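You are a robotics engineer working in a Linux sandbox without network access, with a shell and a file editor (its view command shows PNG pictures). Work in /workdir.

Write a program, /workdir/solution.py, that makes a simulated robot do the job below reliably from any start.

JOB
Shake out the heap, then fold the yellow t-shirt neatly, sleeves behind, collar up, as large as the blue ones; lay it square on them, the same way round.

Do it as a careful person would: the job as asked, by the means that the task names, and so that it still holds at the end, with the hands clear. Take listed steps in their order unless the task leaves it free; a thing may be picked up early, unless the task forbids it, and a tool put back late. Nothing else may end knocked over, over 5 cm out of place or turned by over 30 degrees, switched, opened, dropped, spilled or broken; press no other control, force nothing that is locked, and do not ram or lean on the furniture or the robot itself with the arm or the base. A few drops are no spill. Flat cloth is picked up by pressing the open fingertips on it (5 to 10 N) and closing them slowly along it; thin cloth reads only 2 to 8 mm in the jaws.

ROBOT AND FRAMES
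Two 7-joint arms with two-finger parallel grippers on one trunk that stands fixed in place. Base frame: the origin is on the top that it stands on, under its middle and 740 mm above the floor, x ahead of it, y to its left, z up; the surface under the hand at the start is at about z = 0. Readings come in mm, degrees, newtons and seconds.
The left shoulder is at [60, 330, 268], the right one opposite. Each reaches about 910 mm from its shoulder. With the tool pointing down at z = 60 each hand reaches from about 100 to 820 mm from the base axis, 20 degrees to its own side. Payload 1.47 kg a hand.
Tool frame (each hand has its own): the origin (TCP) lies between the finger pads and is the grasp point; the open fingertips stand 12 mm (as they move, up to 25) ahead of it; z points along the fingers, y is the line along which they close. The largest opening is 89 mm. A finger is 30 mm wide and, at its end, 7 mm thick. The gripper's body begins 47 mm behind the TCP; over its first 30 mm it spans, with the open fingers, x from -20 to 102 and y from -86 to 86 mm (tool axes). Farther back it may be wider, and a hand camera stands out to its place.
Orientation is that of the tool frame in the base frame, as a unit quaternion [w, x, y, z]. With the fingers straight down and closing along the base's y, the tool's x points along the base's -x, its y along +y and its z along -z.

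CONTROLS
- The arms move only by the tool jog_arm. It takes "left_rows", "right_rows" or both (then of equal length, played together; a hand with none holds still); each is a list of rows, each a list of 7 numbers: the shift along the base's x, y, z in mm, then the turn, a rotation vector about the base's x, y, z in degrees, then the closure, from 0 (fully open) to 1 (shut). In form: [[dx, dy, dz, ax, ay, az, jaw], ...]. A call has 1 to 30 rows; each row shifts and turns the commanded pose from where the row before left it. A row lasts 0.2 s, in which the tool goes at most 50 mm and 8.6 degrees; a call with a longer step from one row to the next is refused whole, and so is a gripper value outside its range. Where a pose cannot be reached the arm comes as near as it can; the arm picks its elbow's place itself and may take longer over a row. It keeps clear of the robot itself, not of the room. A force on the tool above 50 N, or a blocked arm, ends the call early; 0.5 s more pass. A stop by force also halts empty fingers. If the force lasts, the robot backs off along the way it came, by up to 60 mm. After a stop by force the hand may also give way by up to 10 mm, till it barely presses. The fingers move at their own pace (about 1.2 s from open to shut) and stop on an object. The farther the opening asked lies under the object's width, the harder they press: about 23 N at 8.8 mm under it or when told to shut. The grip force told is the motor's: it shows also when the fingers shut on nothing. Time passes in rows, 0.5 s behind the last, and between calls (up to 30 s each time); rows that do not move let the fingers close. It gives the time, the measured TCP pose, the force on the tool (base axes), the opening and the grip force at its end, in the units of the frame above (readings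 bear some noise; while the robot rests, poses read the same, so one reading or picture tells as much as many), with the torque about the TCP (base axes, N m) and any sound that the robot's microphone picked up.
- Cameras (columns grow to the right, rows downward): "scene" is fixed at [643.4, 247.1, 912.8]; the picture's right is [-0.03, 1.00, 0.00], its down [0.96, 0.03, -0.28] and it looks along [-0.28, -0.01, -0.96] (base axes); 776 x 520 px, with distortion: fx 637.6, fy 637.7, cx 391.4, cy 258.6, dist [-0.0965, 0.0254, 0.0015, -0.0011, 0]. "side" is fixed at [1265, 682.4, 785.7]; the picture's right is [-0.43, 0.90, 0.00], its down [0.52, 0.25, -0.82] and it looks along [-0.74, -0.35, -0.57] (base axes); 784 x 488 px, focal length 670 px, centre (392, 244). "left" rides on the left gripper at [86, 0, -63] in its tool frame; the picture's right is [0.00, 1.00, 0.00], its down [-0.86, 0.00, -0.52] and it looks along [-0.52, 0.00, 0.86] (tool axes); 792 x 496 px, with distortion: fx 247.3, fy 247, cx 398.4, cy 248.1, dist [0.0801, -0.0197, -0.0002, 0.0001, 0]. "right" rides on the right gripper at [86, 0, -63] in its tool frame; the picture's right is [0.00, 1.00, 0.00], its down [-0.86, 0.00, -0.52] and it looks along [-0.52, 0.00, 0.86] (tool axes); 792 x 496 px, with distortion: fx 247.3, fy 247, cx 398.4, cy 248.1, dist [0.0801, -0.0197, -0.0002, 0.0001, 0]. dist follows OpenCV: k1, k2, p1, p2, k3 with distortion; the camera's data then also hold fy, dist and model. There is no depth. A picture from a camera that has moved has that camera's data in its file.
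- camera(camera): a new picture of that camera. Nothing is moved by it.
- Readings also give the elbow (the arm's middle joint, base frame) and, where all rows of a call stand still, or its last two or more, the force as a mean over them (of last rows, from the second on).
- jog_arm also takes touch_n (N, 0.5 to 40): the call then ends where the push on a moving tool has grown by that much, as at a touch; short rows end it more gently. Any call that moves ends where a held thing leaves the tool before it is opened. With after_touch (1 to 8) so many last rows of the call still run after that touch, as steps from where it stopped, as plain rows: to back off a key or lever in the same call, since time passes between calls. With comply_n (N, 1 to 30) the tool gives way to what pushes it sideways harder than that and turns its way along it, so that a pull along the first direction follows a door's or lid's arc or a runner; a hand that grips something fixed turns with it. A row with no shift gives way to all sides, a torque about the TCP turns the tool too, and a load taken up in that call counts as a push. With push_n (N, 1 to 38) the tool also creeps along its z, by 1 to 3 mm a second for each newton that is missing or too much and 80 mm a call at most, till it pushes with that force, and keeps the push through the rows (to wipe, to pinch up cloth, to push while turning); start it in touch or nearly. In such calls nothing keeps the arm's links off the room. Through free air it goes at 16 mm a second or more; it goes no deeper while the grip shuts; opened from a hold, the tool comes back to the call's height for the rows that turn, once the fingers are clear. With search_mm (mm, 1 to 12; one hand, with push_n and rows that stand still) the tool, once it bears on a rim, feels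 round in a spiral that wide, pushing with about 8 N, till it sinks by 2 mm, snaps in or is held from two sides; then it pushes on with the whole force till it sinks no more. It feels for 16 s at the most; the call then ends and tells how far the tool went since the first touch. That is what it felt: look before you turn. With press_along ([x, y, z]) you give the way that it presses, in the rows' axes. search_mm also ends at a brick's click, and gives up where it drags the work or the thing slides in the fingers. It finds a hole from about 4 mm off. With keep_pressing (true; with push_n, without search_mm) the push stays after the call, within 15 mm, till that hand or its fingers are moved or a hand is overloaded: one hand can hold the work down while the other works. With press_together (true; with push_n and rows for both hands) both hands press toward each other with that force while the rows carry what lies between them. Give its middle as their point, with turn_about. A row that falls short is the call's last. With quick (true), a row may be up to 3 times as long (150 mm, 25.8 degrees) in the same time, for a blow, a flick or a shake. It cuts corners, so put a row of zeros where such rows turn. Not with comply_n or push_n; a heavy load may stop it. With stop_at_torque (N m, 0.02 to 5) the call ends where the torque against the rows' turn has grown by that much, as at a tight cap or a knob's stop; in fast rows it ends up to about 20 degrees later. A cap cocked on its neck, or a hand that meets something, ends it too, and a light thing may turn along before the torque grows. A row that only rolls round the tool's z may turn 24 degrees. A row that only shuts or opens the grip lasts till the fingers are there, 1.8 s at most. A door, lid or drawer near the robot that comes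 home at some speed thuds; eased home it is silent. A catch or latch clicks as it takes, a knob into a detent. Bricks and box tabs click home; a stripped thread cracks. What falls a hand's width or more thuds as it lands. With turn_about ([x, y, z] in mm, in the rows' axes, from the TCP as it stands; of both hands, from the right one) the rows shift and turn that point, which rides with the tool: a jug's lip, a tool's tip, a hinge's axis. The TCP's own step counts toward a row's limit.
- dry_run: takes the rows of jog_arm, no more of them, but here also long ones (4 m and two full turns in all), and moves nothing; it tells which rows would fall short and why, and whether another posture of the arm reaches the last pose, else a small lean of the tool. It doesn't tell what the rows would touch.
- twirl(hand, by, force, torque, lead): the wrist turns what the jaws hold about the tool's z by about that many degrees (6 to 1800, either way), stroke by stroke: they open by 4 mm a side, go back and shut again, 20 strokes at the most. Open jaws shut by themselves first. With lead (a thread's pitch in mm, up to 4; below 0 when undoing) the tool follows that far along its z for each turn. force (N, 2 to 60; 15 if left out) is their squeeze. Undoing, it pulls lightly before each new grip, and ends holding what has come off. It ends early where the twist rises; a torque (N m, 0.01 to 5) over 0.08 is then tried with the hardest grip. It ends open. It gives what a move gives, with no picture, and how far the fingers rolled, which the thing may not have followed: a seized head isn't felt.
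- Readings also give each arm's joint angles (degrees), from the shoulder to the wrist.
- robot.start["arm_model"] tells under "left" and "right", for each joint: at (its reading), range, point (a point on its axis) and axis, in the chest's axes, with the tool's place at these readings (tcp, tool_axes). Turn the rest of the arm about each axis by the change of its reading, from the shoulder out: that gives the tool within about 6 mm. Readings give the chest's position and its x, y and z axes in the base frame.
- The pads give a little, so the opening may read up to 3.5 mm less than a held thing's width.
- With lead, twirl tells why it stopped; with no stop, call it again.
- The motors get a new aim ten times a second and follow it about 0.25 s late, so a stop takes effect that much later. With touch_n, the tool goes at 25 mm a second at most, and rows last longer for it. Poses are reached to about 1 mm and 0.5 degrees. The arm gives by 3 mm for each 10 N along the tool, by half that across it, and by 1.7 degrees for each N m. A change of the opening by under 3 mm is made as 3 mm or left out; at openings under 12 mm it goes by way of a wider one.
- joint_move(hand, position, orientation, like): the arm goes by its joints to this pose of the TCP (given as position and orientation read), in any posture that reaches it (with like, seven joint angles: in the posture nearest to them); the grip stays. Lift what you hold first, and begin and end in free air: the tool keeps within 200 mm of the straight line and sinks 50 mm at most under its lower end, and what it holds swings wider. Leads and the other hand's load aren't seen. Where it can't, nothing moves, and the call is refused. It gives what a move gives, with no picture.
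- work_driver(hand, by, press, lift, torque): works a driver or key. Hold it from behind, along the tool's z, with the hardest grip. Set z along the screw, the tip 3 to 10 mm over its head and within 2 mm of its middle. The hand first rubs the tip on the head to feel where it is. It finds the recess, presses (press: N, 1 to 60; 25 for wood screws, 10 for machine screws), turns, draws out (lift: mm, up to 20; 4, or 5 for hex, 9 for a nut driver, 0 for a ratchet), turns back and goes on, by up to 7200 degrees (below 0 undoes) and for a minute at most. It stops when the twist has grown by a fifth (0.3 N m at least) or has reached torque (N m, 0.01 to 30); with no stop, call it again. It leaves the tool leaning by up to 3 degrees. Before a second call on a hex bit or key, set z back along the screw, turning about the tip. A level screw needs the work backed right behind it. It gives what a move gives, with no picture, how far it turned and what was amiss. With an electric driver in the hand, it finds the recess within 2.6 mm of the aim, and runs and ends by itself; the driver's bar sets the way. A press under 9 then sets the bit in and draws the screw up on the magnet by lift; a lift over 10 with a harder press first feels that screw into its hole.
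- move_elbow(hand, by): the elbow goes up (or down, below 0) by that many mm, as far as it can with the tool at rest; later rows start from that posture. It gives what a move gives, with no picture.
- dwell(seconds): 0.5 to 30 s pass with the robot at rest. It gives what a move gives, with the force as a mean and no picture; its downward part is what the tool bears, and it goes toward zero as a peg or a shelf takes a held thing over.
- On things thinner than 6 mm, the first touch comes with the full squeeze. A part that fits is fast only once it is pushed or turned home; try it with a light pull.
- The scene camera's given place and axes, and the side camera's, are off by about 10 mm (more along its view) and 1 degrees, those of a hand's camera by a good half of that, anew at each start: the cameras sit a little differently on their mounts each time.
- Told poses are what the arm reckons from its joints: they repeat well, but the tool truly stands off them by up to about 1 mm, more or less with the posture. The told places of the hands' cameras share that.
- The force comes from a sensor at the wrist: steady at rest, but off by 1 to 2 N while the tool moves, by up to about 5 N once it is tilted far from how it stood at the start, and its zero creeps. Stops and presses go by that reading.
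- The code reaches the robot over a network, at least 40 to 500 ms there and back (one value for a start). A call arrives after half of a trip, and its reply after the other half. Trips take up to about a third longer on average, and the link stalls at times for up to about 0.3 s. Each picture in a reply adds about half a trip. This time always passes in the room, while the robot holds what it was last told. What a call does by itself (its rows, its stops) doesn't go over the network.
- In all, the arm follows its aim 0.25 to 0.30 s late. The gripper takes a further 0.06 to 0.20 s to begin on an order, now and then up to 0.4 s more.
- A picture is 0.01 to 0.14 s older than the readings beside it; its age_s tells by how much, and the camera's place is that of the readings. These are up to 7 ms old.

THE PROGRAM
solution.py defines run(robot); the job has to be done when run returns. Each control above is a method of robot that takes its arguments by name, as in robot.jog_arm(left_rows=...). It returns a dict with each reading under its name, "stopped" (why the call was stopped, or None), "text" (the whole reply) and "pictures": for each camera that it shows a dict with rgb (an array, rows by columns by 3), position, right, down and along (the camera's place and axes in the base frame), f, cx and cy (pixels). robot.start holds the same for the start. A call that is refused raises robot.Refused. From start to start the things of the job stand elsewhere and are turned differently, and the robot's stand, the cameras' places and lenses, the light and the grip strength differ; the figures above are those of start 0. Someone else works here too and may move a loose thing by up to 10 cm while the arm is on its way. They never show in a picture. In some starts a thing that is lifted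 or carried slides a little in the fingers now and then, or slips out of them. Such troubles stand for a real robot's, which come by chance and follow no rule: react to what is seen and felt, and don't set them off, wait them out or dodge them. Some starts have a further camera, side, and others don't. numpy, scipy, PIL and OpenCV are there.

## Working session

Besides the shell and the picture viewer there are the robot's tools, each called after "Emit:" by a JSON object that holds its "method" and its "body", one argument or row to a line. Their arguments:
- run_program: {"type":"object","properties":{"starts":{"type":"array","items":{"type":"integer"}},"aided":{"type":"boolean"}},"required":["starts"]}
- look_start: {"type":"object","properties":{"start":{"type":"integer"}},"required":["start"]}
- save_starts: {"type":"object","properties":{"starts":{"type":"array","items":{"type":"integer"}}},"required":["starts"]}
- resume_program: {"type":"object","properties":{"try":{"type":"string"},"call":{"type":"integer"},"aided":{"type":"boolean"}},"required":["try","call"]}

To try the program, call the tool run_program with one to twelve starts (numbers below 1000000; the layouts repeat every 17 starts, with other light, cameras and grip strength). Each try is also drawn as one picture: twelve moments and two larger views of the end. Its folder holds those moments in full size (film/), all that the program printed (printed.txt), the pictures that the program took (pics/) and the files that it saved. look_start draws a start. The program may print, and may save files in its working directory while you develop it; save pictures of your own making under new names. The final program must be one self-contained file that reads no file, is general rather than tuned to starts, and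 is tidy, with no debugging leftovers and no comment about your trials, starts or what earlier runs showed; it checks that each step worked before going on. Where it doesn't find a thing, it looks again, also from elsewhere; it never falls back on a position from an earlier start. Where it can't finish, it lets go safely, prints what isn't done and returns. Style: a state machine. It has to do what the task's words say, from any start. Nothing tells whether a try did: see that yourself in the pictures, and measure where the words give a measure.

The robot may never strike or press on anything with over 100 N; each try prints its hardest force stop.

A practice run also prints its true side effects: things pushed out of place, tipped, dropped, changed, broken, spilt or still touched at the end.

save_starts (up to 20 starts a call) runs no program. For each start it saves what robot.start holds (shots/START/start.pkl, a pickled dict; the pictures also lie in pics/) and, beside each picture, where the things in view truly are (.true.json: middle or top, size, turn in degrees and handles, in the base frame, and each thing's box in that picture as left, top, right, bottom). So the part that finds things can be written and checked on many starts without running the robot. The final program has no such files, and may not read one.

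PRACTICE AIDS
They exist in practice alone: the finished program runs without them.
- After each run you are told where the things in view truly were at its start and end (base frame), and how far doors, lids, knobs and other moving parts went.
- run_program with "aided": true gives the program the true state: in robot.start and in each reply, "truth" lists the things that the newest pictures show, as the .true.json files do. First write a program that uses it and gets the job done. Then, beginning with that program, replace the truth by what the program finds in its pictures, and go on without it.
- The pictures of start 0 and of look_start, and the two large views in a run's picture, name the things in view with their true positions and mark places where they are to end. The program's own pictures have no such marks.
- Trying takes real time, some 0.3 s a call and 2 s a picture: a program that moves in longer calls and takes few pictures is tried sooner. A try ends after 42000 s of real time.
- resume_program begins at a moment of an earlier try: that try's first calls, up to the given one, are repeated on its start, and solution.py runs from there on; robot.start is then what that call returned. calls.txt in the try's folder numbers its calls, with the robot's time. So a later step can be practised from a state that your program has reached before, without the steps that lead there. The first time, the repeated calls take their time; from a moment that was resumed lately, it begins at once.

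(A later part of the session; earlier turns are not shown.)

```bash
cd /workdir; cat > /tmp/t3.py <<'E'
import sys; sys.path.insert(0,'dev')
from lib import *
P={}
for i in range(34):
    for f in glob.glob(f'shots/{i}/pics/*.true.json'):
        for t in json.load(open(f))['things']:
            P.setdefault(i%17,set()).add((t['name'][:8],tuple(t['centre']),t.get('yaw'),i))
for f in glob.glob('runs/003*/log.pkl'):
    i=int(f.split('start')[1].split('/')[0])
    for n,k,r in recs(f):
        for t in r.get('truth') or []:
            if 'blue' in t['name']: P[i].add((t['name'][:8],tuple(t['centre']),t.get('yaw'),'run'))
for i in range(17): print(i,sorted(P[i],key=str))
E
python3 /tmp/t3.py
```

```text
0 [('folded b', (308.0, 45.0, 31.0), 34.0, 'run'), ('folded b', (308.0, 45.0, 31.0), 34.0, 0), ('folded b', (308.0, 45.0, 31.0), 34.0, 17), ('folded b', (311.0, 45.0, 10.0), 32.0, 'run'), ('folded b', (311.0, 45.0, 10.0), 32.0, 0), ('folded b', (311.0, 45.0, 10.0), 32.0, 17), ('yellow t', (609.0, 422.0, 35.0), None, 0), ('yellow t', (609.0, 422.0, 35.0), None, 17)]
1 [('folded b', (287.0, 59.0, 31.0), 74.0, 1), ('folded b', (287.0, 59.0, 31.0), 74.0, 18), ('folded b', (288.0, 55.0, 10.0), 71.0, 1), ('folded b', (288.0, 55.0, 10.0), 71.0, 18), ('yellow t', (520.0, 458.0, 35.0), None, 1), ('yellow t', (520.0, 458.0, 35.0), None, 18)]
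2 [('comb set', (428.0, 11.0, 713.0), -45.0, 2), ('yellow t', (259.0, -173.0, 35.0), None, 19), ('yellow t', (259.0, -173.0, 35.0), None, 2)]
3 [('floor fa', (780.0, -616.0, 250.0), None, 20), ('yellow t', (177.0, -116.0, 35.0), None, 20), ('yellow t', (177.0, -116.0, 35.0), None, 3)]
4 [('comb set', (357.0, 81.0, 713.0), -45.0, 21), ('floor fa', (780.0, -616.0, 250.0), None, 4), ('yellow t', (175.0, -155.0, 35.0), None, 21), ('yellow t', (175.0, -155.0, 35.0), None, 4)]
5 [('comb set', (357.0, 81.0, 713.0), -45.0, 22), ('floor fa', (780.0, -616.0, 250.0), None, 22), ('floor fa', (780.0, -616.0, 250.0), None, 5), ('yellow t', (188.0, -155.0, 35.0), None, 22), ('yellow t', (188.0, -155.0, 35.0), None, 5)]
6 [('comb set', (428.0, 11.0, 713.0), -45.0, 23), ('yellow t', (257.0, -156.0, 35.0), None, 6), ('yellow t', (258.0, -156.0, 35.0), None, 23)]
7 [('yellow t', (210.0, -126.0, 34.0), None, 24), ('yellow t', (210.0, -126.0, 34.0), None, 7)]
8 [('comb set', (343.0, 640.0, 713.0), 45.0, 25), ('folded b', (262.0, 33.0, 10.0), 63.0, 25), ('folded b', (262.0, 33.0, 10.0), 63.0, 8), ('folded b', (265.0, 39.0, 31.0), 65.0, 25), ('folded b', (265.0, 39.0, 31.0), 65.0, 8), ('yellow t', (604.0, 390.0, 35.0), None, 25), ('yellow t', (604.0, 390.0, 35.0), None, 8)]
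9 [('yellow t', (276.0, -337.0, 35.0), None, 26), ('yellow t', (276.0, -337.0, 35.0), None, 9)]
10 [('comb set', (428.0, 11.0, 713.0), -45.0, 10), ('yellow t', (275.0, -181.0, 35.0), None, 10), ('yellow t', (275.0, -181.0, 35.0), None, 27)]
11 [('folded b', (259.0, 76.0, 10.0), 14.0, 28), ('folded b', (259.0, 77.0, 10.0), 14.0, 11), ('folded b', (265.0, 83.0, 31.0), 17.0, 11), ('folded b', (265.0, 83.0, 31.0), 17.0, 28), ('yellow t', (491.0, 388.0, 35.0), None, 11), ('yellow t', (491.0, 388.0, 35.0), None, 28)]
12 [('comb set', (357.0, 81.0, 713.0), -45.0, 12), ('floor fa', (780.0, -616.0, 250.0), None, 29), ('floor fa', (780.0, -617.0, 250.0), None, 12), ('yellow t', (196.0, -155.0, 35.0), None, 12), ('yellow t', (196.0, -155.0, 35.0), None, 29)]
13 [('yellow t', (185.0, -138.0, 35.0), None, 13), ('yellow t', (185.0, -138.0, 35.0), None, 30)]
14 [('folded b', (496.0, -321.0, 31.0), 120.0, 'run'), ('folded b', (496.0, -321.0, 31.0), 120.0, 14), ('folded b', (498.0, -320.0, 10.0), 118.0, 'run'), ('folded b', (498.0, -320.0, 10.0), 118.0, 14), ('yellow t', (164.0, 51.0, 35.0), None, 14), ('yellow t', (164.0, 51.0, 35.0), None, 31)]
15 [('yellow t', (197.0, -35.0, 35.0), None, 15), ('yellow t', (197.0, -35.0, 35.0), None, 32)]
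16 [('yellow t', (178.0, -157.0, 35.0), None, 16), ('yellow t', (178.0, -157.0, 35.0), None, 33)]
```

```bash
cd /workdir; python3 - <<'E'
s=open('dev/aid.py').read()
s=s.replace("def true_pile(truth):\n","def true_pile(truth):\n    if not any('blue' in t['name'] for t in truth): return Pile([-300,200,0],heading(45),(330,330),41)\n")
open('dev/aid.py','w').write(s)
E
cd /tmp/w; time python3 /tmp/t2.py 2 | cut -c1-260
```

```text
start 2
clock 20:58:18
room -44.0 625.0 537.0
1 joint_move right  | think 2.1 real 0/2 t 4.8(+4.8)  l[456, -79, 280] w88.8 f0 r[194, -100, 233] w88.8 f0 dq 0
2 joint_move left  | think 0.0 real 0/2 t 6.9(+2.1)  l[344, -156, 223] w88.8 f0 r[194, -100, 233] w88.8 f0 dq 0
3 camera left  | think 0.0 real 0/2 t 6.9(+0.0) 
4 camera right  | think 0.0 real 0/2 t 6.9(+0.0) 
5 camera scene  | think 0.0 real 0/2 t 6.9(+0.0) 
SEE 1 area 23124 open 0.18 top 131.0 {'H1': ([189.0, -212.0, 2.0], -10), 'H2': ([245.0, -152.0, 1.0], 53), 'S1': ([328.0, -246.0, 1.0], 9), 'S2': ([169.0, -144.0, 3.0], 5), 'N': ([365.0, -165.0, 2.0], 10)}
   dists {'H1H2': 82, 'H1S1': 143, 'H1S2': 71, 'H1N': 182, 'H2S1': 125, 'H2S2': 76, 'H2N': 121, 'S1S2': 189, 'S1N': 89, 'S2N': 197}
  option 0 0.5 ['left'] True
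   left [[167.0, -169.0, 133.0], [167.0, -169.0, 33.0], [175.0, -190.0, 150.0], [214.0, -286.0, 400.0], [253.0, -381.0, 500.0], [357.0, -277.0, 360.0], [478.0, -155.0, 197.0], [600.0, -34.0, 34.0], [617.0, -16.0, 130.0]] strain 0.0
6 joint_move right  | think 0.6 real 0/3 t 9.5(+2.6)  l[344, -156, 223] w88.8 f0 r[370, -179, 561] w88.8 f0 dq 0
7 joint_move right  | think 0.0 real 0/3 t 13.6(+4.1)  l[344, -156, 223] w88.8 f0 r[289, -698, 393] w88.8 f0 dq 0
8 joint_move right  | think 0.0 real 0/3 t 17.7(+4.1)  l[344, -156, 223] w88.8 f0 r[-306, -586, 200] w88.8 f0 dq 0
9 joint_move left  | think 0.0 real 0/3 t 22.8(+5.1)  l[167, -169, 133] w88.8 f0 r[-306, -586, 200] w88.8 f0 dq 0
10 jog_arm 6  | think 0.0 real 0/3 t 24.5(+1.7)  l[167, -169, 33] w42.0 f0 r[-306, -586, 200] w88.8 f0
11 jog_arm 9 push | think 0.0 real 0/3 t 26.8(+2.3)  l[167, -169, 33] w4.0 f0 r[-306, -586, 200] w88.8 f0
   MOCK clearance 9 jog
12 jog_arm 15  | think 0.0 real 0/3 t 30.3(+3.5)  l[253, -381, 500] w4.0 f0 r[-306, -586, 200] w88.8 f0
HANG {'H1': [189.0, -212.0, 2.0], 'H2': [245.0, -152.0, 1.0], 'S1': [328.0, -246.0, 1.0], 'S2': [169.0, -144.0, 3.0], 'N': [365.0, -165.0, 2.0]} 0.18
13 camera side  | think 0.0 real 0/3 t 30.3(+0.0) 
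14 jog_arm 11  | think 0.0 real 0/3 t 33.0(+2.7)  l[600, -34, 34] w4.0 f0 r[-306, -586, 200] w88.8 f0
15 jog_arm 10  | think 0.0 real 0/3 t 35.5(+2.5)  l[617, -16, 150] w89.0 f0 r[-306, -586, 200] w88.8 f0
16 dwell 0  | think 0.0 real 0/3 t 36.5(+1.0)  l[617, -16, 150] w89.0 f0 r[-306, -586, 200] w88.8 f0
17 dwell 0  | think 0.0 real 0/3 t 37.5(+1.0)  l[617, -16, 150] w89.0 f0 r[-306, -586, 200] w88.8 f0
18 joint_move right  | think 0.1 real 0/3 t 40.6(+3.1)  l[617, -16, 150] w89.0 f0 r[170, -784, 279] w88.8 f0 dq 0
19 joint_move right  | think 0.0 real 0/3 t 43.7(+3.1)  l[617, -16, 150] w89.0 f0 r[529, -391, 387] w88.8 f0 dq 0
20 joint_move left  | think 0.0 real 0/3 t 46.7(+3.0)  l[386, -257, 388] w89.0 f0 r[529, -391, 387] w88.8 f0 dq 0
21 camera left  | think 0.0 real 0/3 t 46.7(+0.0) 
22 camera right  | think 0.0 real 0/3 t 46.7(+0.0) 
23 camera scene  | think 0.0 real 0/3 t 46.7(+0.0) 
SEE 2 area 23404 open 0.18 top 131.0 {'H1': ([189.0, -212.0, 2.0], -11), 'H2': ([245.0, -152.0, 1.0], 53), 'S1': ([328.0, -246.0, 1.0], 12), 'S2': ([169.0, -144.0, 3.0], 2), 'N': ([365.0, -165.0, 2.0], 11)}
   dists {'H1H2': 82, 'H1S1': 143, 'H1S2': 71, 'H1N': 182, 'H2S1': 125, 'H2S2': 76, 'H2N': 121, 'S1S2': 189, 'S1N': 89, 'S2N': 197}
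  option 0 1.5 ['right'] True
   right [[167.0, -169.0, 133.0], [167.0, -169.0, 33.0], [187.0, -196.0, 189.0], [274.0, -319.0, 504.0], [361.0, -442.0, 630.0], [313.0, -262.0, 451.0], [256.0, -53.0, 243.0], [200.0, 157.0, 34.0], [194.0, 181.0, 130.0]] strain 0.1
24 joint_move left  | think 0.7 real 0/4 t 49.7(+3.0)  l[331, -87, 258] w89.0 f0 r[529, -391, 387] w88.8 f0 dq 0
25 joint_move left  | think 0.0 real 0/4 t 52.4(+2.7)  l[226, 28, 212] w89.0 f0 r[529, -391, 387] w88.8 f0 dq 0
26 joint_move left  | think 0.0 real 0/4 t 55.2(+2.8)  l[238, 126, 212] w89.0 f0 r[529, -391, 387] w88.8 f0 dq 0
27 joint_move left  | think 0.0 real 0/4 t 58.1(+2.9)  l[-92, 233, 302] w89.0 f0 r[529, -391, 387] w88.8 f0 dq 0
28 joint_move left  | think 0.0 real 0/4 t 60.3(+2.2)  l[-169, 252, 204] w89.0 f0 r[529, -391, 387] w88.8 f0 dq 0
29 joint_move left  | think 0.0 real 0/4 t 62.3(+2.0)  l[-300, 201, 304] w89.0 f0 r[529, -391, 387] w88.8 f0 dq 0
30 joint_move left  | think 0.0 real 0/4 t 64.5(+2.2)  l[-290, 89, 225] w89.0 f0 r[529, -391, 387] w88.8 f0 dq 0
31 joint_move left  | think 0.0 real 0/4 t 66.7(+2.2)  l[-295, 82, 303] w89.0 f0 r[529, -391, 387] w88.8 f0 dq 0
32 joint_move right  | think 0.0 real 0/4 t 70.9(+4.2)  l[-295, 82, 303] w89.0 f0 r[167, -169, 133] w88.8 f0 dq 0
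33 jog_arm 6  | think 0.0 real 0/4 t 72.6(+1.7)  l[-295, 82, 303] w89.0 f0 r[167, -169, 33] w42.0 f0
34 jog_arm 9 push | think 0.0 real 0/4 t 74.9(+2.3)  l[-295, 82, 303] w89.0 f0 r[167, -169, 33] w4.0 f0
35 jog_arm 20  | think 0.0 real 0/4 t 79.4(+4.5)  l[-295, 82, 303] w89.0 f0 r[361, -442, 630] w4.0 f0
HANG {'H1': [189.0, -212.0, 2.0], 'H2': [245.0, -152.0, 1.0], 'S1': [328.0, -246.0, 1.0], 'S2': [169.0, -144.0, 3.0], 'N': [365.0, -165.0, 2.0]} 0.18
36 camera side  | think 0.0 real 0/4 t 79.4(+0.0) 
37 jog_arm 15  | think 0.0 real 0/4 t 82.9(+3.5)  l[-295, 82, 303] w89.0 f0 r[200, 157, 34] w4.0 f0
38 jog_arm 10  | think 0.0 real 0/4 t 85.4(+2.5)  l[-295, 82, 303] w89.0 f0 r[194, 181, 150] w89.0 f0
39 dwell 0  | think 0.0 real 0/4 t 86.4(+1.0)  l[-295, 82, 303] w89.0 f0 r[194, 181, 150] w89.0 f0
40 dwell 0  | think 0.0 real 0/4 t 87.4(+1.0)  l[-295, 82, 303] w89.0 f0 r[194, 181, 150] w89.0 f0
41 joint_move right  | think 0.5 real 0/4 t 89.8(+2.4)  l[-295, 82, 303] w89.0 f0 r[150, 74, 387] w89.0 f0 dq 0
42 joint_move right  | think 0.0 real 0/4 t 91.8(+2.0)  l[-295, 82, 303] w89.0 f0 r[210, -98, 524] w89.0 f0 dq 0
43 joint_move left  | think 0.0 real 0/4 t 94.5(+2.7)  l[-285, 334, 216] w89.0 f0 r[210, -98, 524] w89.0 f0 dq 0
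44 joint_move left  | think 0.0 real 0/4 t 96.9(+2.4)  l[-240, 63, 400] w89.0 f0 r[210, -98, 524] w89.0 f0 dq 0
45 joint_move left  | think 0.0 real 0/4 t 99.2(+2.3)  l[-295, 80, 246] w89.0 f0 r[210, -98, 524] w89.0 f0 dq 0
46 joint_move left  | think 0.0 real 0/4 t 101.8(+2.6)  l[-299, 202, 379] w89.0 f0 r[210, -98, 524] w89.0 f0 dq 0
47 joint_move left  | think 0.0 real 0/4 t 104.1(+2.3)  l[-74, 265, 527] w89.0 f0 r[210, -98, 524] w89.0 f0 dq 0
48 joint_move left  | think 0.0 real 0/4 t 106.5(+2.4)  l[-153, 466, 480] w89.0 f0 r[210, -98, 524] w89.0 f0 dq 0
49 joint_move left  | think 0.0 real 0/4 t 109.0(+2.5)  l[143, 390, 502] w89.0 f0 r[210, -98, 524] w89.0 f0 dq 0
50 joint_move left  | think 0.0 real 0/4 t 111.4(+2.4)  l[243, 393, 273] w89.0 f0 r[210, -98, 524] w89.0 f0 dq 0
51 joint_move left  | think 0.0 real 0/4 t 114.1(+2.7)  l[62, -43, 250] w89.0 f0 r[210, -98, 524] w89.0 f0 dq 0
52 joint_move left  | think 0.0 real 0/4 t 116.3(+2.2)  l[72, -68, 242] w89.0 f0 r[210, -98, 524] w89.0 f0 dq 0
53 joint_move left  | think 0.0 real 0/4 t 118.3(+2.0)  l[115, -152, 331] w89.0 f0 r[210, -98, 524] w89.0 f0 dq 0
54 camera right  | think 0.0 real 0/4 t 118.3(+0.0) 
55 camera left  | think 0.0 real 0/4 t 118.3(+0.0) 
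56 camera scene  | think 0.0 real 0/4 t 118.3(+0.0) 
SEE 3 area 23804 open 0.18 top 131.0 {'H1': ([189.0, -212.0, 2.0], -12), 'H2': ([245.0, -152.0, 1.0], 57), 'S1': ([328.0, -246.0, 1.0], 9), 'S2': ([169.0, -144.0, 3.0], 6), 'N': ([365.0, -165.0, 2.0], 13)}
   dists {'H1H2': 82, 'H1S1': 143, 'H1S2': 71, 'H1N': 182, 'H2S1': 125, 'H2S2': 76, 'H2N': 121, 'S1S2': 189, 'S1N': 89, 'S2N': 197}
{'H1H2': np.float64(134.59038713075137), 'S1S2': 25, 'H1S2': np.float64(124.11276560621087), 'H2S1': np.float64(116.27025510678845), 'H1S1': np.float64(51.89863732304991), 'H2S2': np.float64(165.22355773216742)}
PAIR S1 S2
  option 0 1.8 ['right', 'left'] True
   left [[198.0, -162.0, 133.0], [198.0, -162.0, 33.0], [191.0, -169.0, 144.0], [126.0, -177.0, 384.0], [22.0, -124.0, 480.0], [122.0, -24.0, 346.0], [238.0, 92.0, 190.0], [354.0, 209.0, 34.0], [372.0, 226.0, 130.0]] strain 0.7
   right [[313.0, -216.0, 133.0], [313.0, -216.0, 33.0], [307.0, -229.0, 144.0], [315.0, -315.0, 384.0], [361.0, -463.0, 480.0], [461.0, -363.0, 346.0], [577.0, -247.0, 190.0], [694.0, -131.0, 34.0], [711.0, -113.0, 130.0]] strain 3.8
57 joint_move left  | think 1.1 real 0/5 t 120.1(+1.8)  l[135, -114, 192] w89.0 f0 r[210, -98, 524] w89.0 f0 dq 0
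58 joint_move left  | think 0.0 real 0/5 t 122.5(+2.4)  l[198, -162, 133] w89.0 f0 r[210, -98, 524] w89.0 f0 dq 0
59 joint_move right  | think 0.0 real 0/5 t 124.4(+1.9)  l[198, -162, 133] w89.0 f0 r[269, -156, 524] w89.0 f0 dq 0
60 joint_move right  | think 0.0 real 0/5 t 127.3(+2.9)  l[198, -162, 133] w89.0 f0 r[313, -216, 133] w89.0 f0 dq 0
61 jog_arm 6  | think 0.0 real 0/5 t 129.0(+1.7)  l[198, -162, 33] w42.0 f0 r[313, -216, 33] w42.0 f0
62 jog_arm 9 push | think 0.0 real 0/5 t 131.3(+2.3)  l[198, -162, 33] w4.0 f0 r[313, -216, 33] w4.0 f0
63 jog_arm 20  | think 0.0 real 0/5 t 135.8(+4.5)  l[22, -124, 480] w4.0 f0 r[361, -463, 480] w4.0 f0
HANG {'H1': [189.0, -212.0, 2.0], 'H2': [245.0, -152.0, 1.0], 'S1': [328.0, -246.0, 1.0], 'S2': [169.0, -144.0, 3.0], 'N': [365.0, -165.0, 2.0]} 0.18
64 camera side  | think 0.0 real 0/5 t 135.8(+0.0) 
65 jog_arm 11  | think 0.0 real 0/5 t 138.5(+2.7)  l[354, 209, 34] w4.0 f0 r[694, -131, 34] w4.0 f0
66 jog_arm 10  | think 0.0 real 0/5 t 141.0(+2.5)  l[372, 226, 150] w89.0 f0 r[711, -113, 150] w89.0 f0
67 dwell 0  | think 0.0 real 0/5 t 142.0(+1.0)  l[372, 226, 150] w89.0 f0 r[711, -113, 150] w89.0 f0
68 dwell 0  | think 0.0 real 0/5 t 143.0(+1.0)  l[372, 226, 150] w89.0 f0 r[711, -113, 150] w89.0 f0
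69 joint_move left  | think 0.1 real 0/6 t 146.8(+3.8)  l[261, 18, 387] w89.0 f0 r[711, -113, 150] w89.0 f0 dq 0
70 joint_move right  | think 0.0 real 0/6 t 149.6(+2.8)  l[261, 18, 387] w89.0 f0 r[575, -263, 444] w89.0 f0 dq 0
71 joint_move right  | think 0.0 real 0/6 t 152.2(+2.6)  l[261, 18, 387] w89.0 f0 r[371, -148, 519] w89.0 f0 dq 0
72 camera right  | think 0.0 real 0/6 t 152.2(+0.0) 
73 camera left  | think 0.0 real 0/6 t 152.2(+0.0) 
74 camera scene  | think 0.0 real 0/6 t 152.2(+0.0) 
SEE 4 area 23640 open 0.18 top 131.0 {'H1': ([189.0, -212.0, 2.0], -12), 'H2': ([245.0, -152.0, 1.0], 54), 'S1': ([328.0, -246.0, 1.0], 12), 'S2': ([169.0, -144.0, 3.0], 4), 'N': ([365.0, -165.0, 2.0], 12)}
   dists {'H1H2': 82, 'H1S1': 143, 'H1S2': 71, 'H1N': 182, 'H2S1': 125, 'H2S2': 76, 'H2N': 121, 'S1S2': 189, 'S1N': 89, 'S2N': 197}
{'H1H2': np.float64(156.54643151273547), 'S1S2': 2.2189983264608557, 'H1S2': np.float64(124.11276560621087), 'H2S1': np.float64(115.44529781523343), 'H1S1': np.float64(54.11763564951077), 'H2S2': np.float64(162.17960211415152)}
PAIR S1 S2
  option 0 1.8 ['right', 'left'] True
   left [[196.0, -165.0, 133.0], [196.0, -165.0, 33.0], [189.0, -172.0, 144.0], [125.0, -177.0, 384.0], [22.0, -124.0, 480.0], [122.0, -24.0, 346.0], [238.0, 92.0, 190.0], [354.0, 209.0, 34.0], [372.0, 226.0, 130.0]] strain 0.1
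   right [[319.0, -226.0, 133.0], [319.0, -226.0, 33.0], [313.0, -239.0, 144.0], [318.0, -321.0, 384.0], [361.0, -463.0, 480.0], [461.0, -363.0, 346.0], [577.0, -247.0, 190.0], [694.0, -131.0, 34.0], [711.0, -113.0, 130.0]] strain 0.2
75 joint_move left  | think 0.8 real 0/6 t 155.2(+3.0)  l[196, -165, 133] w89.0 f0 r[371, -148, 519] w89.0 f0 dq 0
76 joint_move right  | think 0.0 real 0/6 t 158.2(+3.0)  l[196, -165, 133] w89.0 f0 r[319, -226, 133] w89.0 f0 dq 0
77 jog_arm 6  | think 0.0 real 0/6 t 159.9(+1.7)  l[196, -165, 33] w42.0 f0 r[319, -226, 33] w42.0 f0
78 jog_arm 9 push | think 0.0 real 0/6 t 162.2(+2.3)  l[196, -165, 33] w4.0 f0 r[319, -226, 33] w4.0 f0
   MOCK clearance -1 jog
   MOCK clearance -1 jog
79 jog_arm 20  | think 0.0 real 0/6 t 166.7(+4.5)  l[22, -124, 480] w4.0 f0 r[361, -463, 480] w4.0 f0
HANG {'H1': [189.0, -212.0, 2.0], 'H2': [245.0, -152.0, 1.0], 'S1': [328.0, -246.0, 1.0], 'S2': [169.0, -144.0, 3.0], 'N': [365.0, -165.0, 2.0]} 0.18
80 camera side  | think 0.0 real 0/6 t 166.7(+0.0) 
81 jog_arm 13  | think 0.0 real 0/6 t 169.8(+3.1)  l[354, 209, 34] w4.0 f0 r[694, -131, 34] w4.0 f0
82 jog_arm 10  | think 0.0 real 0/7 t 172.3(+2.5)  l[372, 226, 150] w89.0 f0 r[711, -113, 150] w89.0 f0
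83 dwell 0  | think 0.0 real 0/7 t 173.3(+1.0)  l[372, 226, 150] w89.0 f0 r[711, -113, 150] w89.0 f0
84 dwell 0  | think 0.0 real 0/7 t 174.3(+1.0)  l[372, 226, 150] w89.0 f0 r[711, -113, 150] w89.0 f0
85 joint_move left  | think 0.2 real 0/7 t 177.2(+2.9)  l[280, 53, 366] w89.0 f0 r[711, -113, 150] w89.0 f0 dq 0
86 joint_move right  | think 0.0 real 0/7 t 180.0(+2.8)  l[280, 53, 366] w89.0 f0 r[587, -489, 388] w89.0 f0 dq 0
87 joint_move right  | think 0.0 real 0/7 t 182.3(+2.3)  l[280, 53, 366] w89.0 f0 r[367, -171, 515] w89.0 f0 dq 0
88 camera right  | think 0.0 real 0/7 t 182.3(+0.0) 
89 camera left  | think 0.0 real 0/7 t 182.3(+0.0) 
90 camera scene  | think 0.0 real 0/7 t 182.3(+0.0) 
SEE 5 area 23724 open 0.18 top 131.0 {'H1': ([189.0, -212.0, 2.0], -12), 'H2': ([245.0, -152.0, 1.0], 55), 'S1': ([328.0, -246.0, 1.0], 9), 'S2': ([169.0, -144.0, 3.0], 7), 'N': ([365.0, -165.0, 2.0], 14)}
   dists {'H1H2': 82, 'H1S1': 143, 'H1S2': 71, 'H1N': 182, 'H2S1': 125, 'H2S2': 76, 'H2N': 121, 'S1S2': 189, 'S1N': 89, 'S2N': 197}
real	0m7.207s
user	0m7.862s
sys	0m0.316s
```

```bash
cd /workdir; python3 - <<'E'
s=open('src/e_moves.py').read()
s=s.replace("""        around = self.rng.uniform(-170, 170, 300)
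""","""        around = self.rng.uniform(-140, 140, 300)
""")
s=s.replace("""(np.maximum(110 - gap, 0) / 25) ** 2 + np.abs(q - now).max(1)
""","""(np.maximum(80 - gap, 0) / 22) ** 2 + self.effort(now, q)
""")
s=s.replace("""    def lookout(self""","""    @staticmethod
    def effort(start, goals):
        \"\"\"How far the postures are from the start; swinging the whole arm round counts most.\"\"\"
        return 0.5 * np.abs(goals - start).max(-1) + 0.8 * (goals[..., 0] - start[0]) ** 2

    def lookout(self""")
s=s.replace("0.25 * np.abs(q - self.body.posture(hand)).max(1)","0.5 * self.effort(self.body.posture(hand), q)")
s=s.replace("(*at_height(p, z), 130) for p","(*at_height(p, z), 80) for p")
s=s.replace("""    def poses(courses, index):
        return {hand: (course.positions[index], course.frames[index]) for hand, course in courses.items()}
""","""    def poses(courses, index):
        return {hand: course.pose(index) for hand, course in courses.items()}
""")
open('src/e_moves.py','w').write(s)
s=open('src/b_arm.py').read()
s+='''
    def pose(self, index):
        """The tool's pose at a key, or part of the way on to the next."""
        key, share = int(index), index % 1
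        if not share:
            return self.positions[key], self.frames[key]
        return (self.positions[key] + share * (self.positions[key + 1] - self.positions[key]),
                spin(share * turn_between(self.frames[key], self.frames[key + 1])) @ self.frames[key])
'''
open('src/b_arm.py','w').write(s)
s=open('src/c_body.py').read()
s=s.replace("""            if reply["stopped"]:
                raise Trouble(f"the move was stopped: {reply['stopped']}")
""","""            if reply["stopped"] and "touch_n" not in options:
                raise Trouble(f"the move was stopped: {reply['stopped']}")
            if reply["stopped"]:
                return
""")
open('src/c_body.py','w').write(s)
s=open('solution.py').read()
a=s.index("        if style=='swing':"); b=s.index("        t=s.robot.yellow; print('HANG'")
s=s[:a]+"""        if len(courses)==2:
            rows.play(); rows=Rows(s.body,courses); mid=sum(p for p,_ in rows.poses.values())/2
            rows.to({h:(p+unit(p-mid)*55,R) for h,(p,R) in rows.poses.items()},25).play(touch_n=4); print(s.body.now['text'][:400])
            for h,c in courses.items(): c.positions[4:]+=s.body.pose(h)[0]-c.positions[4]-unit(c.positions[4]-mid)*6
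            print('SPAN',norm(s.body.pose('left')[0]-s.body.pose('right')[0]))
            rows=Rows(s.body,courses).to(P(4))
        if style=='swing':
            for _ in range(2): rows.to(P(4.45),550).to(P(4),550)
        elif style=='wide':
            for _ in range(2): rows.to(P(4.8),450).to(P(4),450)
        elif style=='jerk':
            for _ in range(2): rows.to(P(3.2),740).to(P(4),740)
        rows.rest(2).play()
"""+s[b:]
open('solution.py','w').write(s)
E
cd /tmp/w; for i in 2 9 5 0 6 3; do python3 /tmp/t2.py $i | grep -E "MOCK|option|Error|Trouble|^start|room|PAIR|camera scene" | cut -c1-100; done
```

```text
start 2
room -44.0 625.0 537.0
5 camera scene  | think 0.0 real 0/2 t 10.1(+0.0) 
  option 0 0.5 ['left'] True
   MOCK clearance 3 jog
20 camera scene  | think 0.0 real 0/3 t 40.5(+0.0) 
  option 0 1.5 ['right'] True
48 camera scene  | think 0.0 real 0/4 t 101.0(+0.0) 
PAIR S1 S2
  option 0 1.8 ['right', 'left'] True
   MOCK clearance 8 jog
67 camera scene  | think 0.0 real 0/5 t 135.7(+0.0) 
PAIR S1 S2
  option 0 1.8 ['right', 'left'] True
   MOCK clearance 7 jog
   MOCK clearance 4 jog
   MOCK clearance 0 jog
   MOCK clearance -3 jog
   MOCK clearance -2 jog
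   MOCK clearance -2 jog
86 camera scene  | think 0.0 real 0/6 t 175.5(+0.0) 
start 9
room -46.0 715.0 555.0
5 camera scene  | think 0.0 real 0/2 t 7.5(+0.0) 
  option 0 0.2 ['right'] True
26 camera scene  | think 0.0 real 0/3 t 50.4(+0.0) 
  option 0 0.2 ['right'] True
42 camera scene  | think 0.0 real 0/3 t 81.4(+0.0) 
PAIR S1 S2
  option 0 1.4 ['right', 'left'] True
   MOCK clearance 7 jog
   MOCK clearance 4 jog
   MOCK clearance 1 jog
   MOCK clearance -2 jog
   MOCK clearance -2 jog
62 camera scene  | think 0.0 real 0/5 t 127.0(+0.0) 
PAIR S1 S2
  option 0 1.4 ['right', 'left'] True
87 camera scene  | think 0.0 real 0/7 t 176.4(+0.0) 
start 5
room -43.0 541.0 525.0
8 camera scene  | think 0.0 real 0/2 t 14.5(+0.0) 
  option 0 0.7 ['left'] True
   MOCK clearance 3 jog
   MOCK clearance -9 jog
   MOCK clearance 0 jog
   MOCK clearance -13 jog
   MOCK clearance -22 jog
   MOCK clearance -21 jog
   MOCK clearance -25 jog
   MOCK clearance -21 jog
   MOCK clearance -25 jog
   MOCK clearance 6 jog
   MOCK clearance 1 jog
   MOCK clearance -9 jog
   MOCK clearance -13 jog
   MOCK clearance -38 jog
   MOCK clearance -65 jog
30 camera scene  | think 0.0 real 0/3 t 58.8(+0.0) 
  option 0 2.1 ['left'] True
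47 camera scene  | think 0.0 real 0/4 t 94.3(+0.0) 
PAIR S1 S2
  option 0 12.5 ['right', 'left'] True
   MOCK clearance 8 jog
66 camera scene  | think 0.0 real 0/6 t 129.3(+0.0) 
PAIR S1 S2
  option 0 12.5 ['right', 'left'] True
   MOCK clearance 8 jog
   MOCK clearance 4 jog
   MOCK clearance 5 jog
   MOCK clearance 9 jog
84 camera scene  | think 0.0 real 0/8 t 168.0(+0.0) 
start 0
room 46.0 1021.0 423.0
6 camera scene  | think 0.0 real 0/2 t 8.8(+0.0) 
  option 0 0.5 ['left'] True
21 camera scene  | think 0.0 real 0/3 t 40.0(+0.0) 
  option 0 1.3 ['left'] True
36 camera scene  | think 0.0 real 0/3 t 71.4(+0.0) 
PAIR S1 S2
  option 0 29.5 ['left', 'right'] False
  option 1 30.0 ['left', 'right'] False
  option 2 30.0 ['left', 'right'] False
  option 3 30.6 ['left', 'right'] False
  option 4 31.3 ['left', 'right'] False
  option 5 33.1 ['left', 'right'] False
  option 6 33.2 ['left', 'right'] False
  option 7 33.4 ['left', 'right'] False
  option 8 33.5 ['left', 'right'] False
  option 9 33.6 ['left', 'right'] False
  option 10 34.1 ['left', 'right'] False
  option 11 34.2 ['left', 'right'] False
  option 12 34.4 ['left', 'right'] False
  option 13 34.4 ['left', 'right'] False
  option 14 34.4 ['left', 'right'] False
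  option 15 34.6 ['left', 'right'] False
    print('PAIR',a,b); s.lay([s.grip(s.c[a],40),s.grip(s.c[b],40)],*D,style)
    if not courses: raise Trouble('no plan')
lib.Trouble: no plan
start 6
room -44.0 619.0 549.0
   MOCK clearance 10 jm
5 camera scene  | think 0.0 real 0/2 t 13.2(+0.0) 
  option 0 0.0 ['right'] True
20 camera scene  | think 0.0 real 0/3 t 42.3(+0.0) 
  option 0 0.1 ['right'] True
35 camera scene  | think 0.0 real 0/3 t 70.1(+0.0) 
PAIR S1 S2
  option 0 2.5 ['right', 'left'] True
   MOCK clearance 6 jog
   MOCK clearance 1 jog
   MOCK clearance -3 jog
   MOCK clearance -7 jog
   MOCK clearance -12 jog
   MOCK clearance -16 jog
   MOCK clearance -19 jog
   MOCK clearance -15 jog
   MOCK clearance -15 jog
   MOCK clearance 8 jog
   MOCK clearance -2 jog
   MOCK clearance -5 jog
55 camera scene  | think 0.0 real 0/5 t 109.3(+0.0) 
PAIR S1 S2
  option 0 2.5 ['right', 'left'] True
   MOCK clearance 10 jog
   MOCK clearance 6 jog
   MOCK clearance 2 jog
   MOCK clearance -2 jog
   MOCK clearance -5 jog
   MOCK clearance -9 jog
   MOCK clearance -12 jog
   MOCK clearance -8 jog
   MOCK clearance -8 jog
73 camera scene  | think 0.0 real 0/6 t 142.3(+0.0) 
start 3
room -46.0 523.0 549.0
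5 camera scene  | think 0.0 real 0/2 t 5.2(+0.0) 
  option 0 0.5 ['left'] True
   MOCK clearance 5 jog
   MOCK clearance 5 jog
   MOCK clearance 5 jog
20 camera scene  | think 0.0 real 0/3 t 38.4(+0.0) 
  option 0 1.4 ['right'] True
39 camera scene  | think 0.0 real 0/3 t 74.0(+0.0) 
PAIR S1 S2
  option 0 11.0 ['right', 'left'] False
  option 1 13.7 ['right', 'left'] True
   MOCK clearance 9 jog
   MOCK clearance 10 jog
   MOCK clearance 10 jog
59 camera scene  | think 0.0 real 0/5 t 110.6(+0.0) 
PAIR S1 S2
  option 0 11.0 ['right', 'left'] False
  option 1 13.7 ['right', 'left'] True
   MOCK clearance 2 jog
   MOCK clearance 2 jog
   MOCK clearance -7 jog
   MOCK clearance 1 jog
   MOCK miss left [63.6]
80 camera scene  | think 0.0 real 0/7 t 152.6(+0.0) 
```

```bash
cd /tmp/w; cat > /tmp/t4.py <<'E'
import sys; sys.path.insert(0,'/workdir/dev'); sys.path.insert(0,'/workdir')
from mock0 import *
import solution
op=Handler.pinch
def pinch(self,courses,*a):
    for h,c in courses.items():
        print(h,'planned'); 
        for p,q,R in zip(c.positions,c.postures,c.frames): print('   ',p.round(),np.degrees(q).round(),self.planner.clearance(h,q[None]).round(),R[:,2].round(1))
        q=c.postures[:1]; out=[]
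        for t in np.arange(0,len(c.positions)-1+1e-6,.05):
            t=round(t,3); q,m=self.body.arms[h].follow(q,*c.pose(t),4)
            if t%1==0: print('  fine',np.degrees(q[0]).round(),self.planner.clearance(h,q).round(),m.round())
    op(self,courses,*a); raise SystemExit
Handler.pinch=pinch
solution.run(Kin(int(sys.argv[1])))
E
python3 /tmp/t4.py 5 | grep -v think | cut -c1-200
```

```text
start 5
clock 20:59:46
room -43.0 541.0 525.0
SEE 1 area 23680 open 0.18 top 129.0 {'H1': ([129.0, -209.0, 2.0], -9), 'H2': ([170.0, -138.0, 1.0], 57), 'S1': ([272.0, -210.0, 1.0], 7), 'S2': ([94.0, -148.0, 3.0], 3), 'N': ([290.0, -123.0, 2.0], 1
   dists {'H1H2': 82, 'H1S1': 143, 'H1S2': 70, 'H1N': 183, 'H2S1': 125, 'H2S2': 77, 'H2N': 121, 'S1S2': 188, 'S1N': 89, 'S2N': 198}
  option 0 0.7 ['left'] True
   left [[98.0, -174.0, 133.0], [98.0, -174.0, 33.0], [114.0, -194.0, 150.0], [187.0, -285.0, 400.0], [260.0, -376.0, 500.0], [333.0, -248.0, 360.0], [419.0, -100.0, 197.0], [505.0, 49.0, 34.0], [517.
left planned
    [  98. -174.  133.] [ 77.  14.   9. 116.  -3.  51.  40.] [91.] [-0.  0. -1.]
    [  98. -174.   33.] [ 85.  20.   0. 132. -26.  16.  52.] [61.] [ 0.1 -0.2 -1. ]
    [ 114. -194.  150.] [ 74.  19.  13. 105. -11.  62.  34.] [104.] [ 0.1  0.1 -1. ]
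    [ 187. -285.  400.] [ 85.  11.   6.  89. -48.  64.  86.] [50.] [ 0.6 -0.3 -0.7]
    [ 260. -376.  500.] [ 84.  21.  -1.  75. -67.  44. 116.] [57.] [ 0.7 -0.6 -0.3]
    [ 333. -248.  360.] [ 77.  12.  -1.  95. -51.  55.  97.] [42.] [ 0.7 -0.2 -0.7]
    [ 419. -100.  197.] [ 62.  25.  -4.  91. -22.  74.  65.] [87.] [ 0.3  0.3 -0.9]
    [505.  49.  34.] [ 34.  25.  -1. 120.  -4.  31.  23.] [63.] [ 0.1 -0.  -1. ]
    [517.  70. 130.] [ 31.  11.  -1. 124.  -2.  34.  17.] [48.] [ 0.2 -0.1 -1. ]
  fine [ 77.  14.   9. 116.  -3.  51.  40.] [91.] [0.]
  fine [ 85.  20.   0. 132. -26.  16.  52.] [61.] [0.]
  fine [ 79.  19.   8. 105.  -9.  61.  33.] [103.] [0.]
  fine [ 89.  11.   2.  89. -47.  63.  86.] [50.] [0.]
  fine [ 87.  21.  -6.  75. -65.  43. 116.] [58.] [0.]
  fine [ 81.  12.  -6.  96. -50.  54.  97.] [42.] [0.]
  fine [ 65.  25.  -8.  91. -20.  74.  64.] [86.] [0.]
  fine [ 37.  25.  -4. 120.  -1.  31.  22.] [63.] [0.]
  fine [ 34.  11.  -4. 124.  -0.  34.  16.] [48.] [0.]
```

```bash
cd /workdir; python3 - <<'E'
s=open('src/b_arm.py').read()
s=s.replace("""        self.rng = np.random.default_rng(0)
""","""        self.rng = np.random.default_rng(0)
        # What stays of an arm wherever it is moved aside: its column and the room round its shoulder.
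        rank = np.arange(len(RADII))
        column = np.where(rank[:, None] < 4, UP * (45 + 70 * rank[:, None]),
                          55 * heading(60.0 * rank) + UP * (270 + 60 * ((rank[:, None] - 4) // 6)))
        self.columns = {hand: arm.base + column for hand, arm in arms.items()}
""")
open('src/b_arm.py','w').write(s)
s=open('src/e_moves.py').read()
s=s.replace("costs.append(planner.strain(hand, q, miss) + (lean / np.where(z < 100, 25, 70)) ** 2)","costs.append(planner.strain(hand, q, miss, planner.columns[other(hand)])\n                         + (lean / np.where(z < 100, 25, 70)) ** 2)")
a=s.index("    def aside("); b=s.index("    @staticmethod\n    def effort")
s=s[:a]+'''    def aside(self, hand, course):
        """A posture for an idle hand, clear of the other arm's course and of what hangs from it; or None."""
        arm, now = self.body.arms[hand], self.body.posture(hand)
        around = self.rng.uniform(-150, 150, 250)
        places = arm.base + heading(around) * self.rng.uniform(220, 500, (250, 1)) + UP * self.rng.uniform(190, 330, (250, 1))
        q, miss = arm.postures(places, tool_down(around + self.rng.uniform(-60, 60, 250)), self.rng, 0.3)
        q, miss = np.r_[now[None], q], np.r_[0, miss]
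        postures = np.r_[course.postures, (course.postures[1:] + course.postures[:-1]) / 2]
        busy = self.body.arms[course.hand].spheres(postures)[:, 4:]
        cloth = np.array([at_height(p, z) for p in busy[:, -1] for z in np.arange(0, p[2], 130)])
        centres = arm.spheres(q)[:, 4:]
        gap = sphere_gaps(centres, RADII[4:], busy.reshape(-1, 3), np.tile(RADII[4:], len(busy))).min(1)
        brush = sphere_gaps(centres, RADII[4:], cloth, 0).min(1)
        strain = self.planner.strain(hand, q, miss)
        cost = strain + (np.maximum(70 - gap, 0) / 20) ** 2 + (np.maximum(150 - brush, 0) / 50) ** 2 + self.effort(now, q)
        cost[0] -= 1
        best = cost.argmin()
        return q[best] if gap[best] > 20 and strain[best] < 10 else None

'''+s[b:]
s=s.replace("courses, others = {}, None\n","courses, others = {}, self.planner.columns[other(order[0])]\n")
s=s.replace("""            else:
                return courses
""","""            else:
                if len(courses) == 1:
                    courses[hand].idle = self.aside(other(hand), courses[hand])
                if len(courses) == 2 or courses[hand].idle is not None:
                    return courses
""")
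a=s.index("            (hand, course), = courses.items()"); b=s.index("        self.travel(goals)\n        down")
s=s[:a]+"""            (hand, course), = courses.items()
            goals = {other(hand): course.idle, **goals}
"""+s[b:]
s=s.replace("for order in {tuple(keys), tuple(keys)[::-1]}:","for order in (list(keys), list(keys)[::-1]):")
open('src/e_moves.py','w').write(s)
s=open('solution.py').read()
s=s.replace("        s.h.pinch(courses); P=","""        if len(courses)==2:
            mid=sum(c.positions for c in courses.values())/2
            for c in courses.values(): c.positions[3:]-=unit(c.positions-mid)[3:]*35
        s.h.pinch(courses); P=""")
s=s.replace("'H1H2':(290,480,520),'S1S2':(480,430,520),'H1S2':(520,360,560),'H2S1':(520,360,560),'H1S1':(330,480,480),'H2S2':(330,480,480)","'H1H2':(330,480,520),'S1S2':(510,430,520),'H1S2':(560,360,560),'H2S1':(560,360,560),'H1S1':(370,480,480),'H2S2':(370,480,480)")
s=s.replace("unit(p-mid)*55","unit(p-mid)*65").replace("0:('tip','wide',['HH','HH'])","1:('tip','wide',['HH','HH'])")
s=s.replace("print(P); p=min(P,key=P.get); s.pair(p[:2],p[2:],style)","""print(P)
            for p in sorted(P,key=P.get)[:3]:
                try: s.pair(p[:2],p[2:],style); break
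                except Trouble as e:
                    print('TROUBLE',e)
                    if str(e)!='no plan': raise""")
open('solution.py','w').write(s)
E
cd /tmp/w; for i in 2 9 5 1 6 3; do python3 /tmp/t2.py $i | grep -E "MOCK|option|Error|Trouble|^start|room|PAIR|camera scene" | cut -c1-100; done
```

```text
start 2
room -44.0 625.0 537.0
5 camera scene  | think 0.0 real 0/3 t 10.1(+0.0) 
  option 0 0.6 ['left'] True
20 camera scene  | think 0.0 real 0/4 t 37.8(+0.0) 
  option 0 0.1 ['right'] True
36 camera scene  | think 0.0 real 0/4 t 70.0(+0.0) 
PAIR S1 S2
  option 0 3.1 ['right', 'left'] True
   MOCK clearance 7 jog
   MOCK clearance 4 jog
   MOCK clearance 0 jog
   MOCK clearance -3 jog
   MOCK clearance 1 jog
   MOCK clearance 1 jog
57 camera scene  | think 0.0 real 0/6 t 112.0(+0.0) 
PAIR S1 S2
  option 0 3.1 ['right', 'left'] True
   MOCK clearance 10 jm
76 camera scene  | think 0.0 real 0/7 t 150.4(+0.0) 
start 9
room -46.0 715.0 555.0
5 camera scene  | think 0.0 real 0/3 t 7.5(+0.0) 
  option 0 0.2 ['right'] True
20 camera scene  | think 0.0 real 0/4 t 38.2(+0.0) 
  option 0 0.2 ['right'] True
36 camera scene  | think 0.0 real 0/4 t 67.9(+0.0) 
PAIR S1 S2
  option 0 3.7 ['left', 'right'] False
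  option 1 4.0 ['left', 'right'] False
  option 2 5.1 ['left', 'right'] False
  option 3 7.3 ['left', 'right'] False
  option 4 7.4 ['left', 'right'] False
  option 5 7.6 ['left', 'right'] False
  option 6 9.0 ['left', 'right'] False
  option 7 9.0 ['left', 'right'] False
  option 8 9.5 ['left', 'right'] False
  option 9 10.0 ['right', 'left'] False
  option 10 10.2 ['right', 'left'] False
  option 11 10.4 ['left', 'right'] False
  option 12 10.8 ['left', 'right'] False
  option 13 11.3 ['left', 'right'] False
  option 14 11.3 ['right', 'left'] True
   MOCK miss right [32.6]
53 camera scene  | think 0.0 real 0/21 t 103.9(+0.0) 
PAIR S1 S2
  option 0 3.7 ['left', 'right'] False
  option 1 4.0 ['left', 'right'] False
  option 2 5.1 ['left', 'right'] False
  option 3 7.4 ['left', 'right'] False
  option 4 7.4 ['left', 'right'] False
  option 5 7.6 ['left', 'right'] False
  option 6 9.0 ['left', 'right'] False
  option 7 9.0 ['left', 'right'] False
  option 8 9.5 ['left', 'right'] False
  option 9 10.4 ['right', 'left'] False
  option 10 10.5 ['left', 'right'] False
  option 11 10.6 ['right', 'left'] False
  option 12 10.8 ['left', 'right'] False
  option 13 11.3 ['left', 'right'] False
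  option 14 11.7 ['right', 'left'] True
   MOCK clearance 9 jm
72 camera scene  | think 0.0 real 0/38 t 141.9(+0.0) 
start 5
room -43.0 541.0 525.0
8 camera scene  | think 0.0 real 0/3 t 14.5(+0.0) 
  option 0 2.9 ['right'] True
    raise Trouble("no free way for the arms")
lib.Trouble: no free way for the arms
start 1
room 46.0 1045.0 429.0
   MOCK clearance 8 jm
5 camera scene  | think 0.0 real 0/3 t 6.5(+0.0) 
  option 0 0.5 ['left'] True
21 camera scene  | think 0.0 real 0/3 t 38.6(+0.0) 
  option 0 1.3 ['left'] True
36 camera scene  | think 0.0 real 0/4 t 71.5(+0.0) 
PAIR S1 S2
  option 0 32.3 ['left', 'right'] False
  option 1 34.5 ['left', 'right'] False
  option 2 35.3 ['left', 'right'] False
  option 3 36.6 ['left', 'right'] False
  option 4 37.5 ['left', 'right'] False
  option 5 38.8 ['left', 'right'] False
  option 6 39.4 ['left', 'right'] False
  option 7 42.5 ['right', 'left'] False
  option 8 43.0 ['left', 'right'] False
  option 9 43.5 ['left', 'right'] False
  option 10 44.1 ['left', 'right'] False
  option 11 44.3 ['left', 'right'] False
  option 12 44.6 ['left', 'right'] False
  option 13 44.7 ['right', 'left'] False
  option 14 44.7 ['left', 'right'] False
PAIR H1 S1
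  option 0 42.2 ['right', 'left'] False
  option 1 43.3 ['right', 'left'] False
  option 2 43.5 ['right', 'left'] False
  option 3 43.6 ['right', 'left'] False
  option 4 43.6 ['right', 'left'] False
PAIR H2 S1
  option 0 40.8 ['right', 'left'] False
  option 1 40.8 ['right', 'left'] False
  option 2 41.3 ['left', 'right'] False
  option 3 41.3 ['left', 'right'] False
  option 4 43.6 ['right', 'left'] False
  option 5 44.1 ['left', 'right'] False
  option 6 44.3 ['right', 'left'] False
  option 7 44.4 ['right', 'left'] False
  option 8 44.9 ['left', 'right'] False
  option 9 45.0 ['left', 'right'] False
PAIR S1 S2
  option 0 32.3 ['left', 'right'] False
  option 1 34.5 ['left', 'right'] False
  option 2 35.3 ['left', 'right'] False
  option 3 36.6 ['left', 'right'] False
  option 4 37.5 ['left', 'right'] False
  option 5 38.8 ['left', 'right'] False
  option 6 39.4 ['left', 'right'] False
  option 7 42.5 ['right', 'left'] False
  option 8 43.0 ['left', 'right'] False
  option 9 43.5 ['left', 'right'] False
  option 10 44.1 ['left', 'right'] False
  option 11 44.3 ['left', 'right'] False
  option 12 44.6 ['left', 'right'] False
  option 13 44.7 ['right', 'left'] False
  option 14 44.7 ['left', 'right'] False
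PAIR H1 S1
  option 0 42.2 ['right', 'left'] False
  option 1 43.3 ['right', 'left'] False
  option 2 43.5 ['right', 'left'] False
  option 3 43.6 ['right', 'left'] False
  option 4 43.6 ['right', 'left'] False
PAIR H2 S1
  option 0 40.8 ['right', 'left'] False
  option 1 40.8 ['right', 'left'] False
  option 2 41.3 ['left', 'right'] False
  option 3 41.3 ['left', 'right'] False
  option 4 43.6 ['right', 'left'] False
  option 5 44.1 ['left', 'right'] False
  option 6 44.3 ['right', 'left'] False
  option 7 44.4 ['right', 'left'] False
  option 8 44.9 ['left', 'right'] False
  option 9 45.0 ['left', 'right'] False
start 6
room -44.0 619.0 549.0
   MOCK clearance 10 jm
5 camera scene  | think 0.0 real 0/3 t 13.2(+0.0) 
  option 0 0.0 ['right'] True
21 camera scene  | think 0.0 real 0/4 t 44.8(+0.0) 
  option 0 0.1 ['right'] True
36 camera scene  | think 0.0 real 0/4 t 71.0(+0.0) 
PAIR S1 S2
  option 0 4.4 ['right', 'left'] True
55 camera scene  | think 0.0 real 0/6 t 109.5(+0.0) 
PAIR S1 S2
  option 0 4.5 ['right', 'left'] True
74 camera scene  | think 0.0 real 0/7 t 145.3(+0.0) 
start 3
room -46.0 523.0 549.0
5 camera scene  | think 0.0 real 0/3 t 5.2(+0.0) 
  option 0 0.5 ['left'] False
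  option 1 0.6 ['left'] False
  option 2 0.6 ['left'] True
20 camera scene  | think 0.0 real 0/5 t 40.0(+0.0) 
  option 0 1.4 ['right'] True
39 camera scene  | think 0.0 real 0/5 t 78.0(+0.0) 
PAIR S1 S2
  option 0 14.2 ['right', 'left'] False
  option 1 15.5 ['left', 'right'] False
  option 2 17.1 ['right', 'left'] False
  option 3 18.4 ['left', 'right'] False
  option 4 20.4 ['right', 'left'] True
58 camera scene  | think 0.0 real 0/11 t 115.6(+0.0) 
PAIR S1 S2
  option 0 14.3 ['right', 'left'] False
  option 1 15.5 ['left', 'right'] False
  option 2 17.2 ['right', 'left'] True
   MOCK clearance 8 jog
   MOCK clearance 3 jog
79 camera scene  | think 0.0 real 0/15 t 164.9(+0.0) 
```

```bash
cd /workdir; python3 - <<'E'
s=open('src/e_moves.py').read()
a=s.index("    def travel("); b=s.index("    def aside(")
s=s[:a]+'''    def travel(self, goals, floor=HOVER):
        """Bring empty hands to these postures, one after the other; where they block each other, one steps aside."""
        body, planner = self.body, self.planner

        def orders():
            yield list(goals.items())
            yield list(goals.items())[::-1]
            for hand in HANDS * 2:
                busy = np.linspace(body.posture(other(hand)), goals[other(hand)], 5)
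                refuge = self.aside(hand, busy, False)
                if refuge is not None:
                    yield [(hand, refuge), (other(hand), goals[other(hand)]), (hand, goals[hand])]

        for order in orders():
            stands = {hand: body.posture(hand) for hand in HANDS}
            routes = []
            for hand, goal in order:
                others = body.arms[other(hand)].spheres(stands[other(hand)][None])[0]
                clear = planner.clearance(hand, goal[None], others)[0] > 8
                route = planner.route(hand, stands[hand], goal, others, floor) if clear else None
                if route is None:
                    break
                routes.append((hand, route))
                stands[hand] = goal
            else:
                for hand, route in routes:
                    for posture in route:
                        body.swing(hand, posture)
                return
        raise Trouble("no free way for the arms")

'''+s[b:]
s=s.replace('''    def aside(self, hand, course):
        """A posture for an idle hand, clear of the other arm's course and of what hangs from it; or None."""''','''    def aside(self, hand, postures, carrying=True):
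        """A posture for an idle hand, clear of the other arm in these postures and of what hangs from it; or None."""''')
s=s.replace("""        postures = np.r_[course.postures, (course.postures[1:] + course.postures[:-1]) / 2]
        busy = self.body.arms[course.hand].spheres(postures)[:, 4:]
        cloth = np.array([at_height(p, z) for p in busy[:, -1] for z in np.arange(0, p[2], 130)])
""","""        busy = self.body.arms[other(hand)].spheres(np.r_[postures, (postures[1:] + postures[:-1]) / 2])[:, 4:]
        cloth = np.array([at_height(p, z) for p in busy[:, -1] for z in np.arange(0, p[2], 130)])
""")
s=s.replace("brush = sphere_gaps(centres, RADII[4:], cloth, 0).min(1)","brush = sphere_gaps(centres, RADII[4:], cloth, 0).min(1) if carrying else np.inf")
s=s.replace("self.aside(other(hand), courses[hand])","self.aside(other(hand), courses[hand].postures)")
open('src/e_moves.py','w').write(s)
E
cd /tmp/w; for i in 5; do python3 /tmp/t2.py $i | grep -E "MOCK|option|Error|Trouble|^start|room|PAIR|camera scene" | cut -c1-100; done
```

```text
start 5
room -43.0 541.0 525.0
8 camera scene  | think 0.0 real 0/3 t 14.5(+0.0) 
  option 0 2.9 ['right'] True
    raise Trouble("no free way for the arms")
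lib.Trouble: no free way for the arms
```

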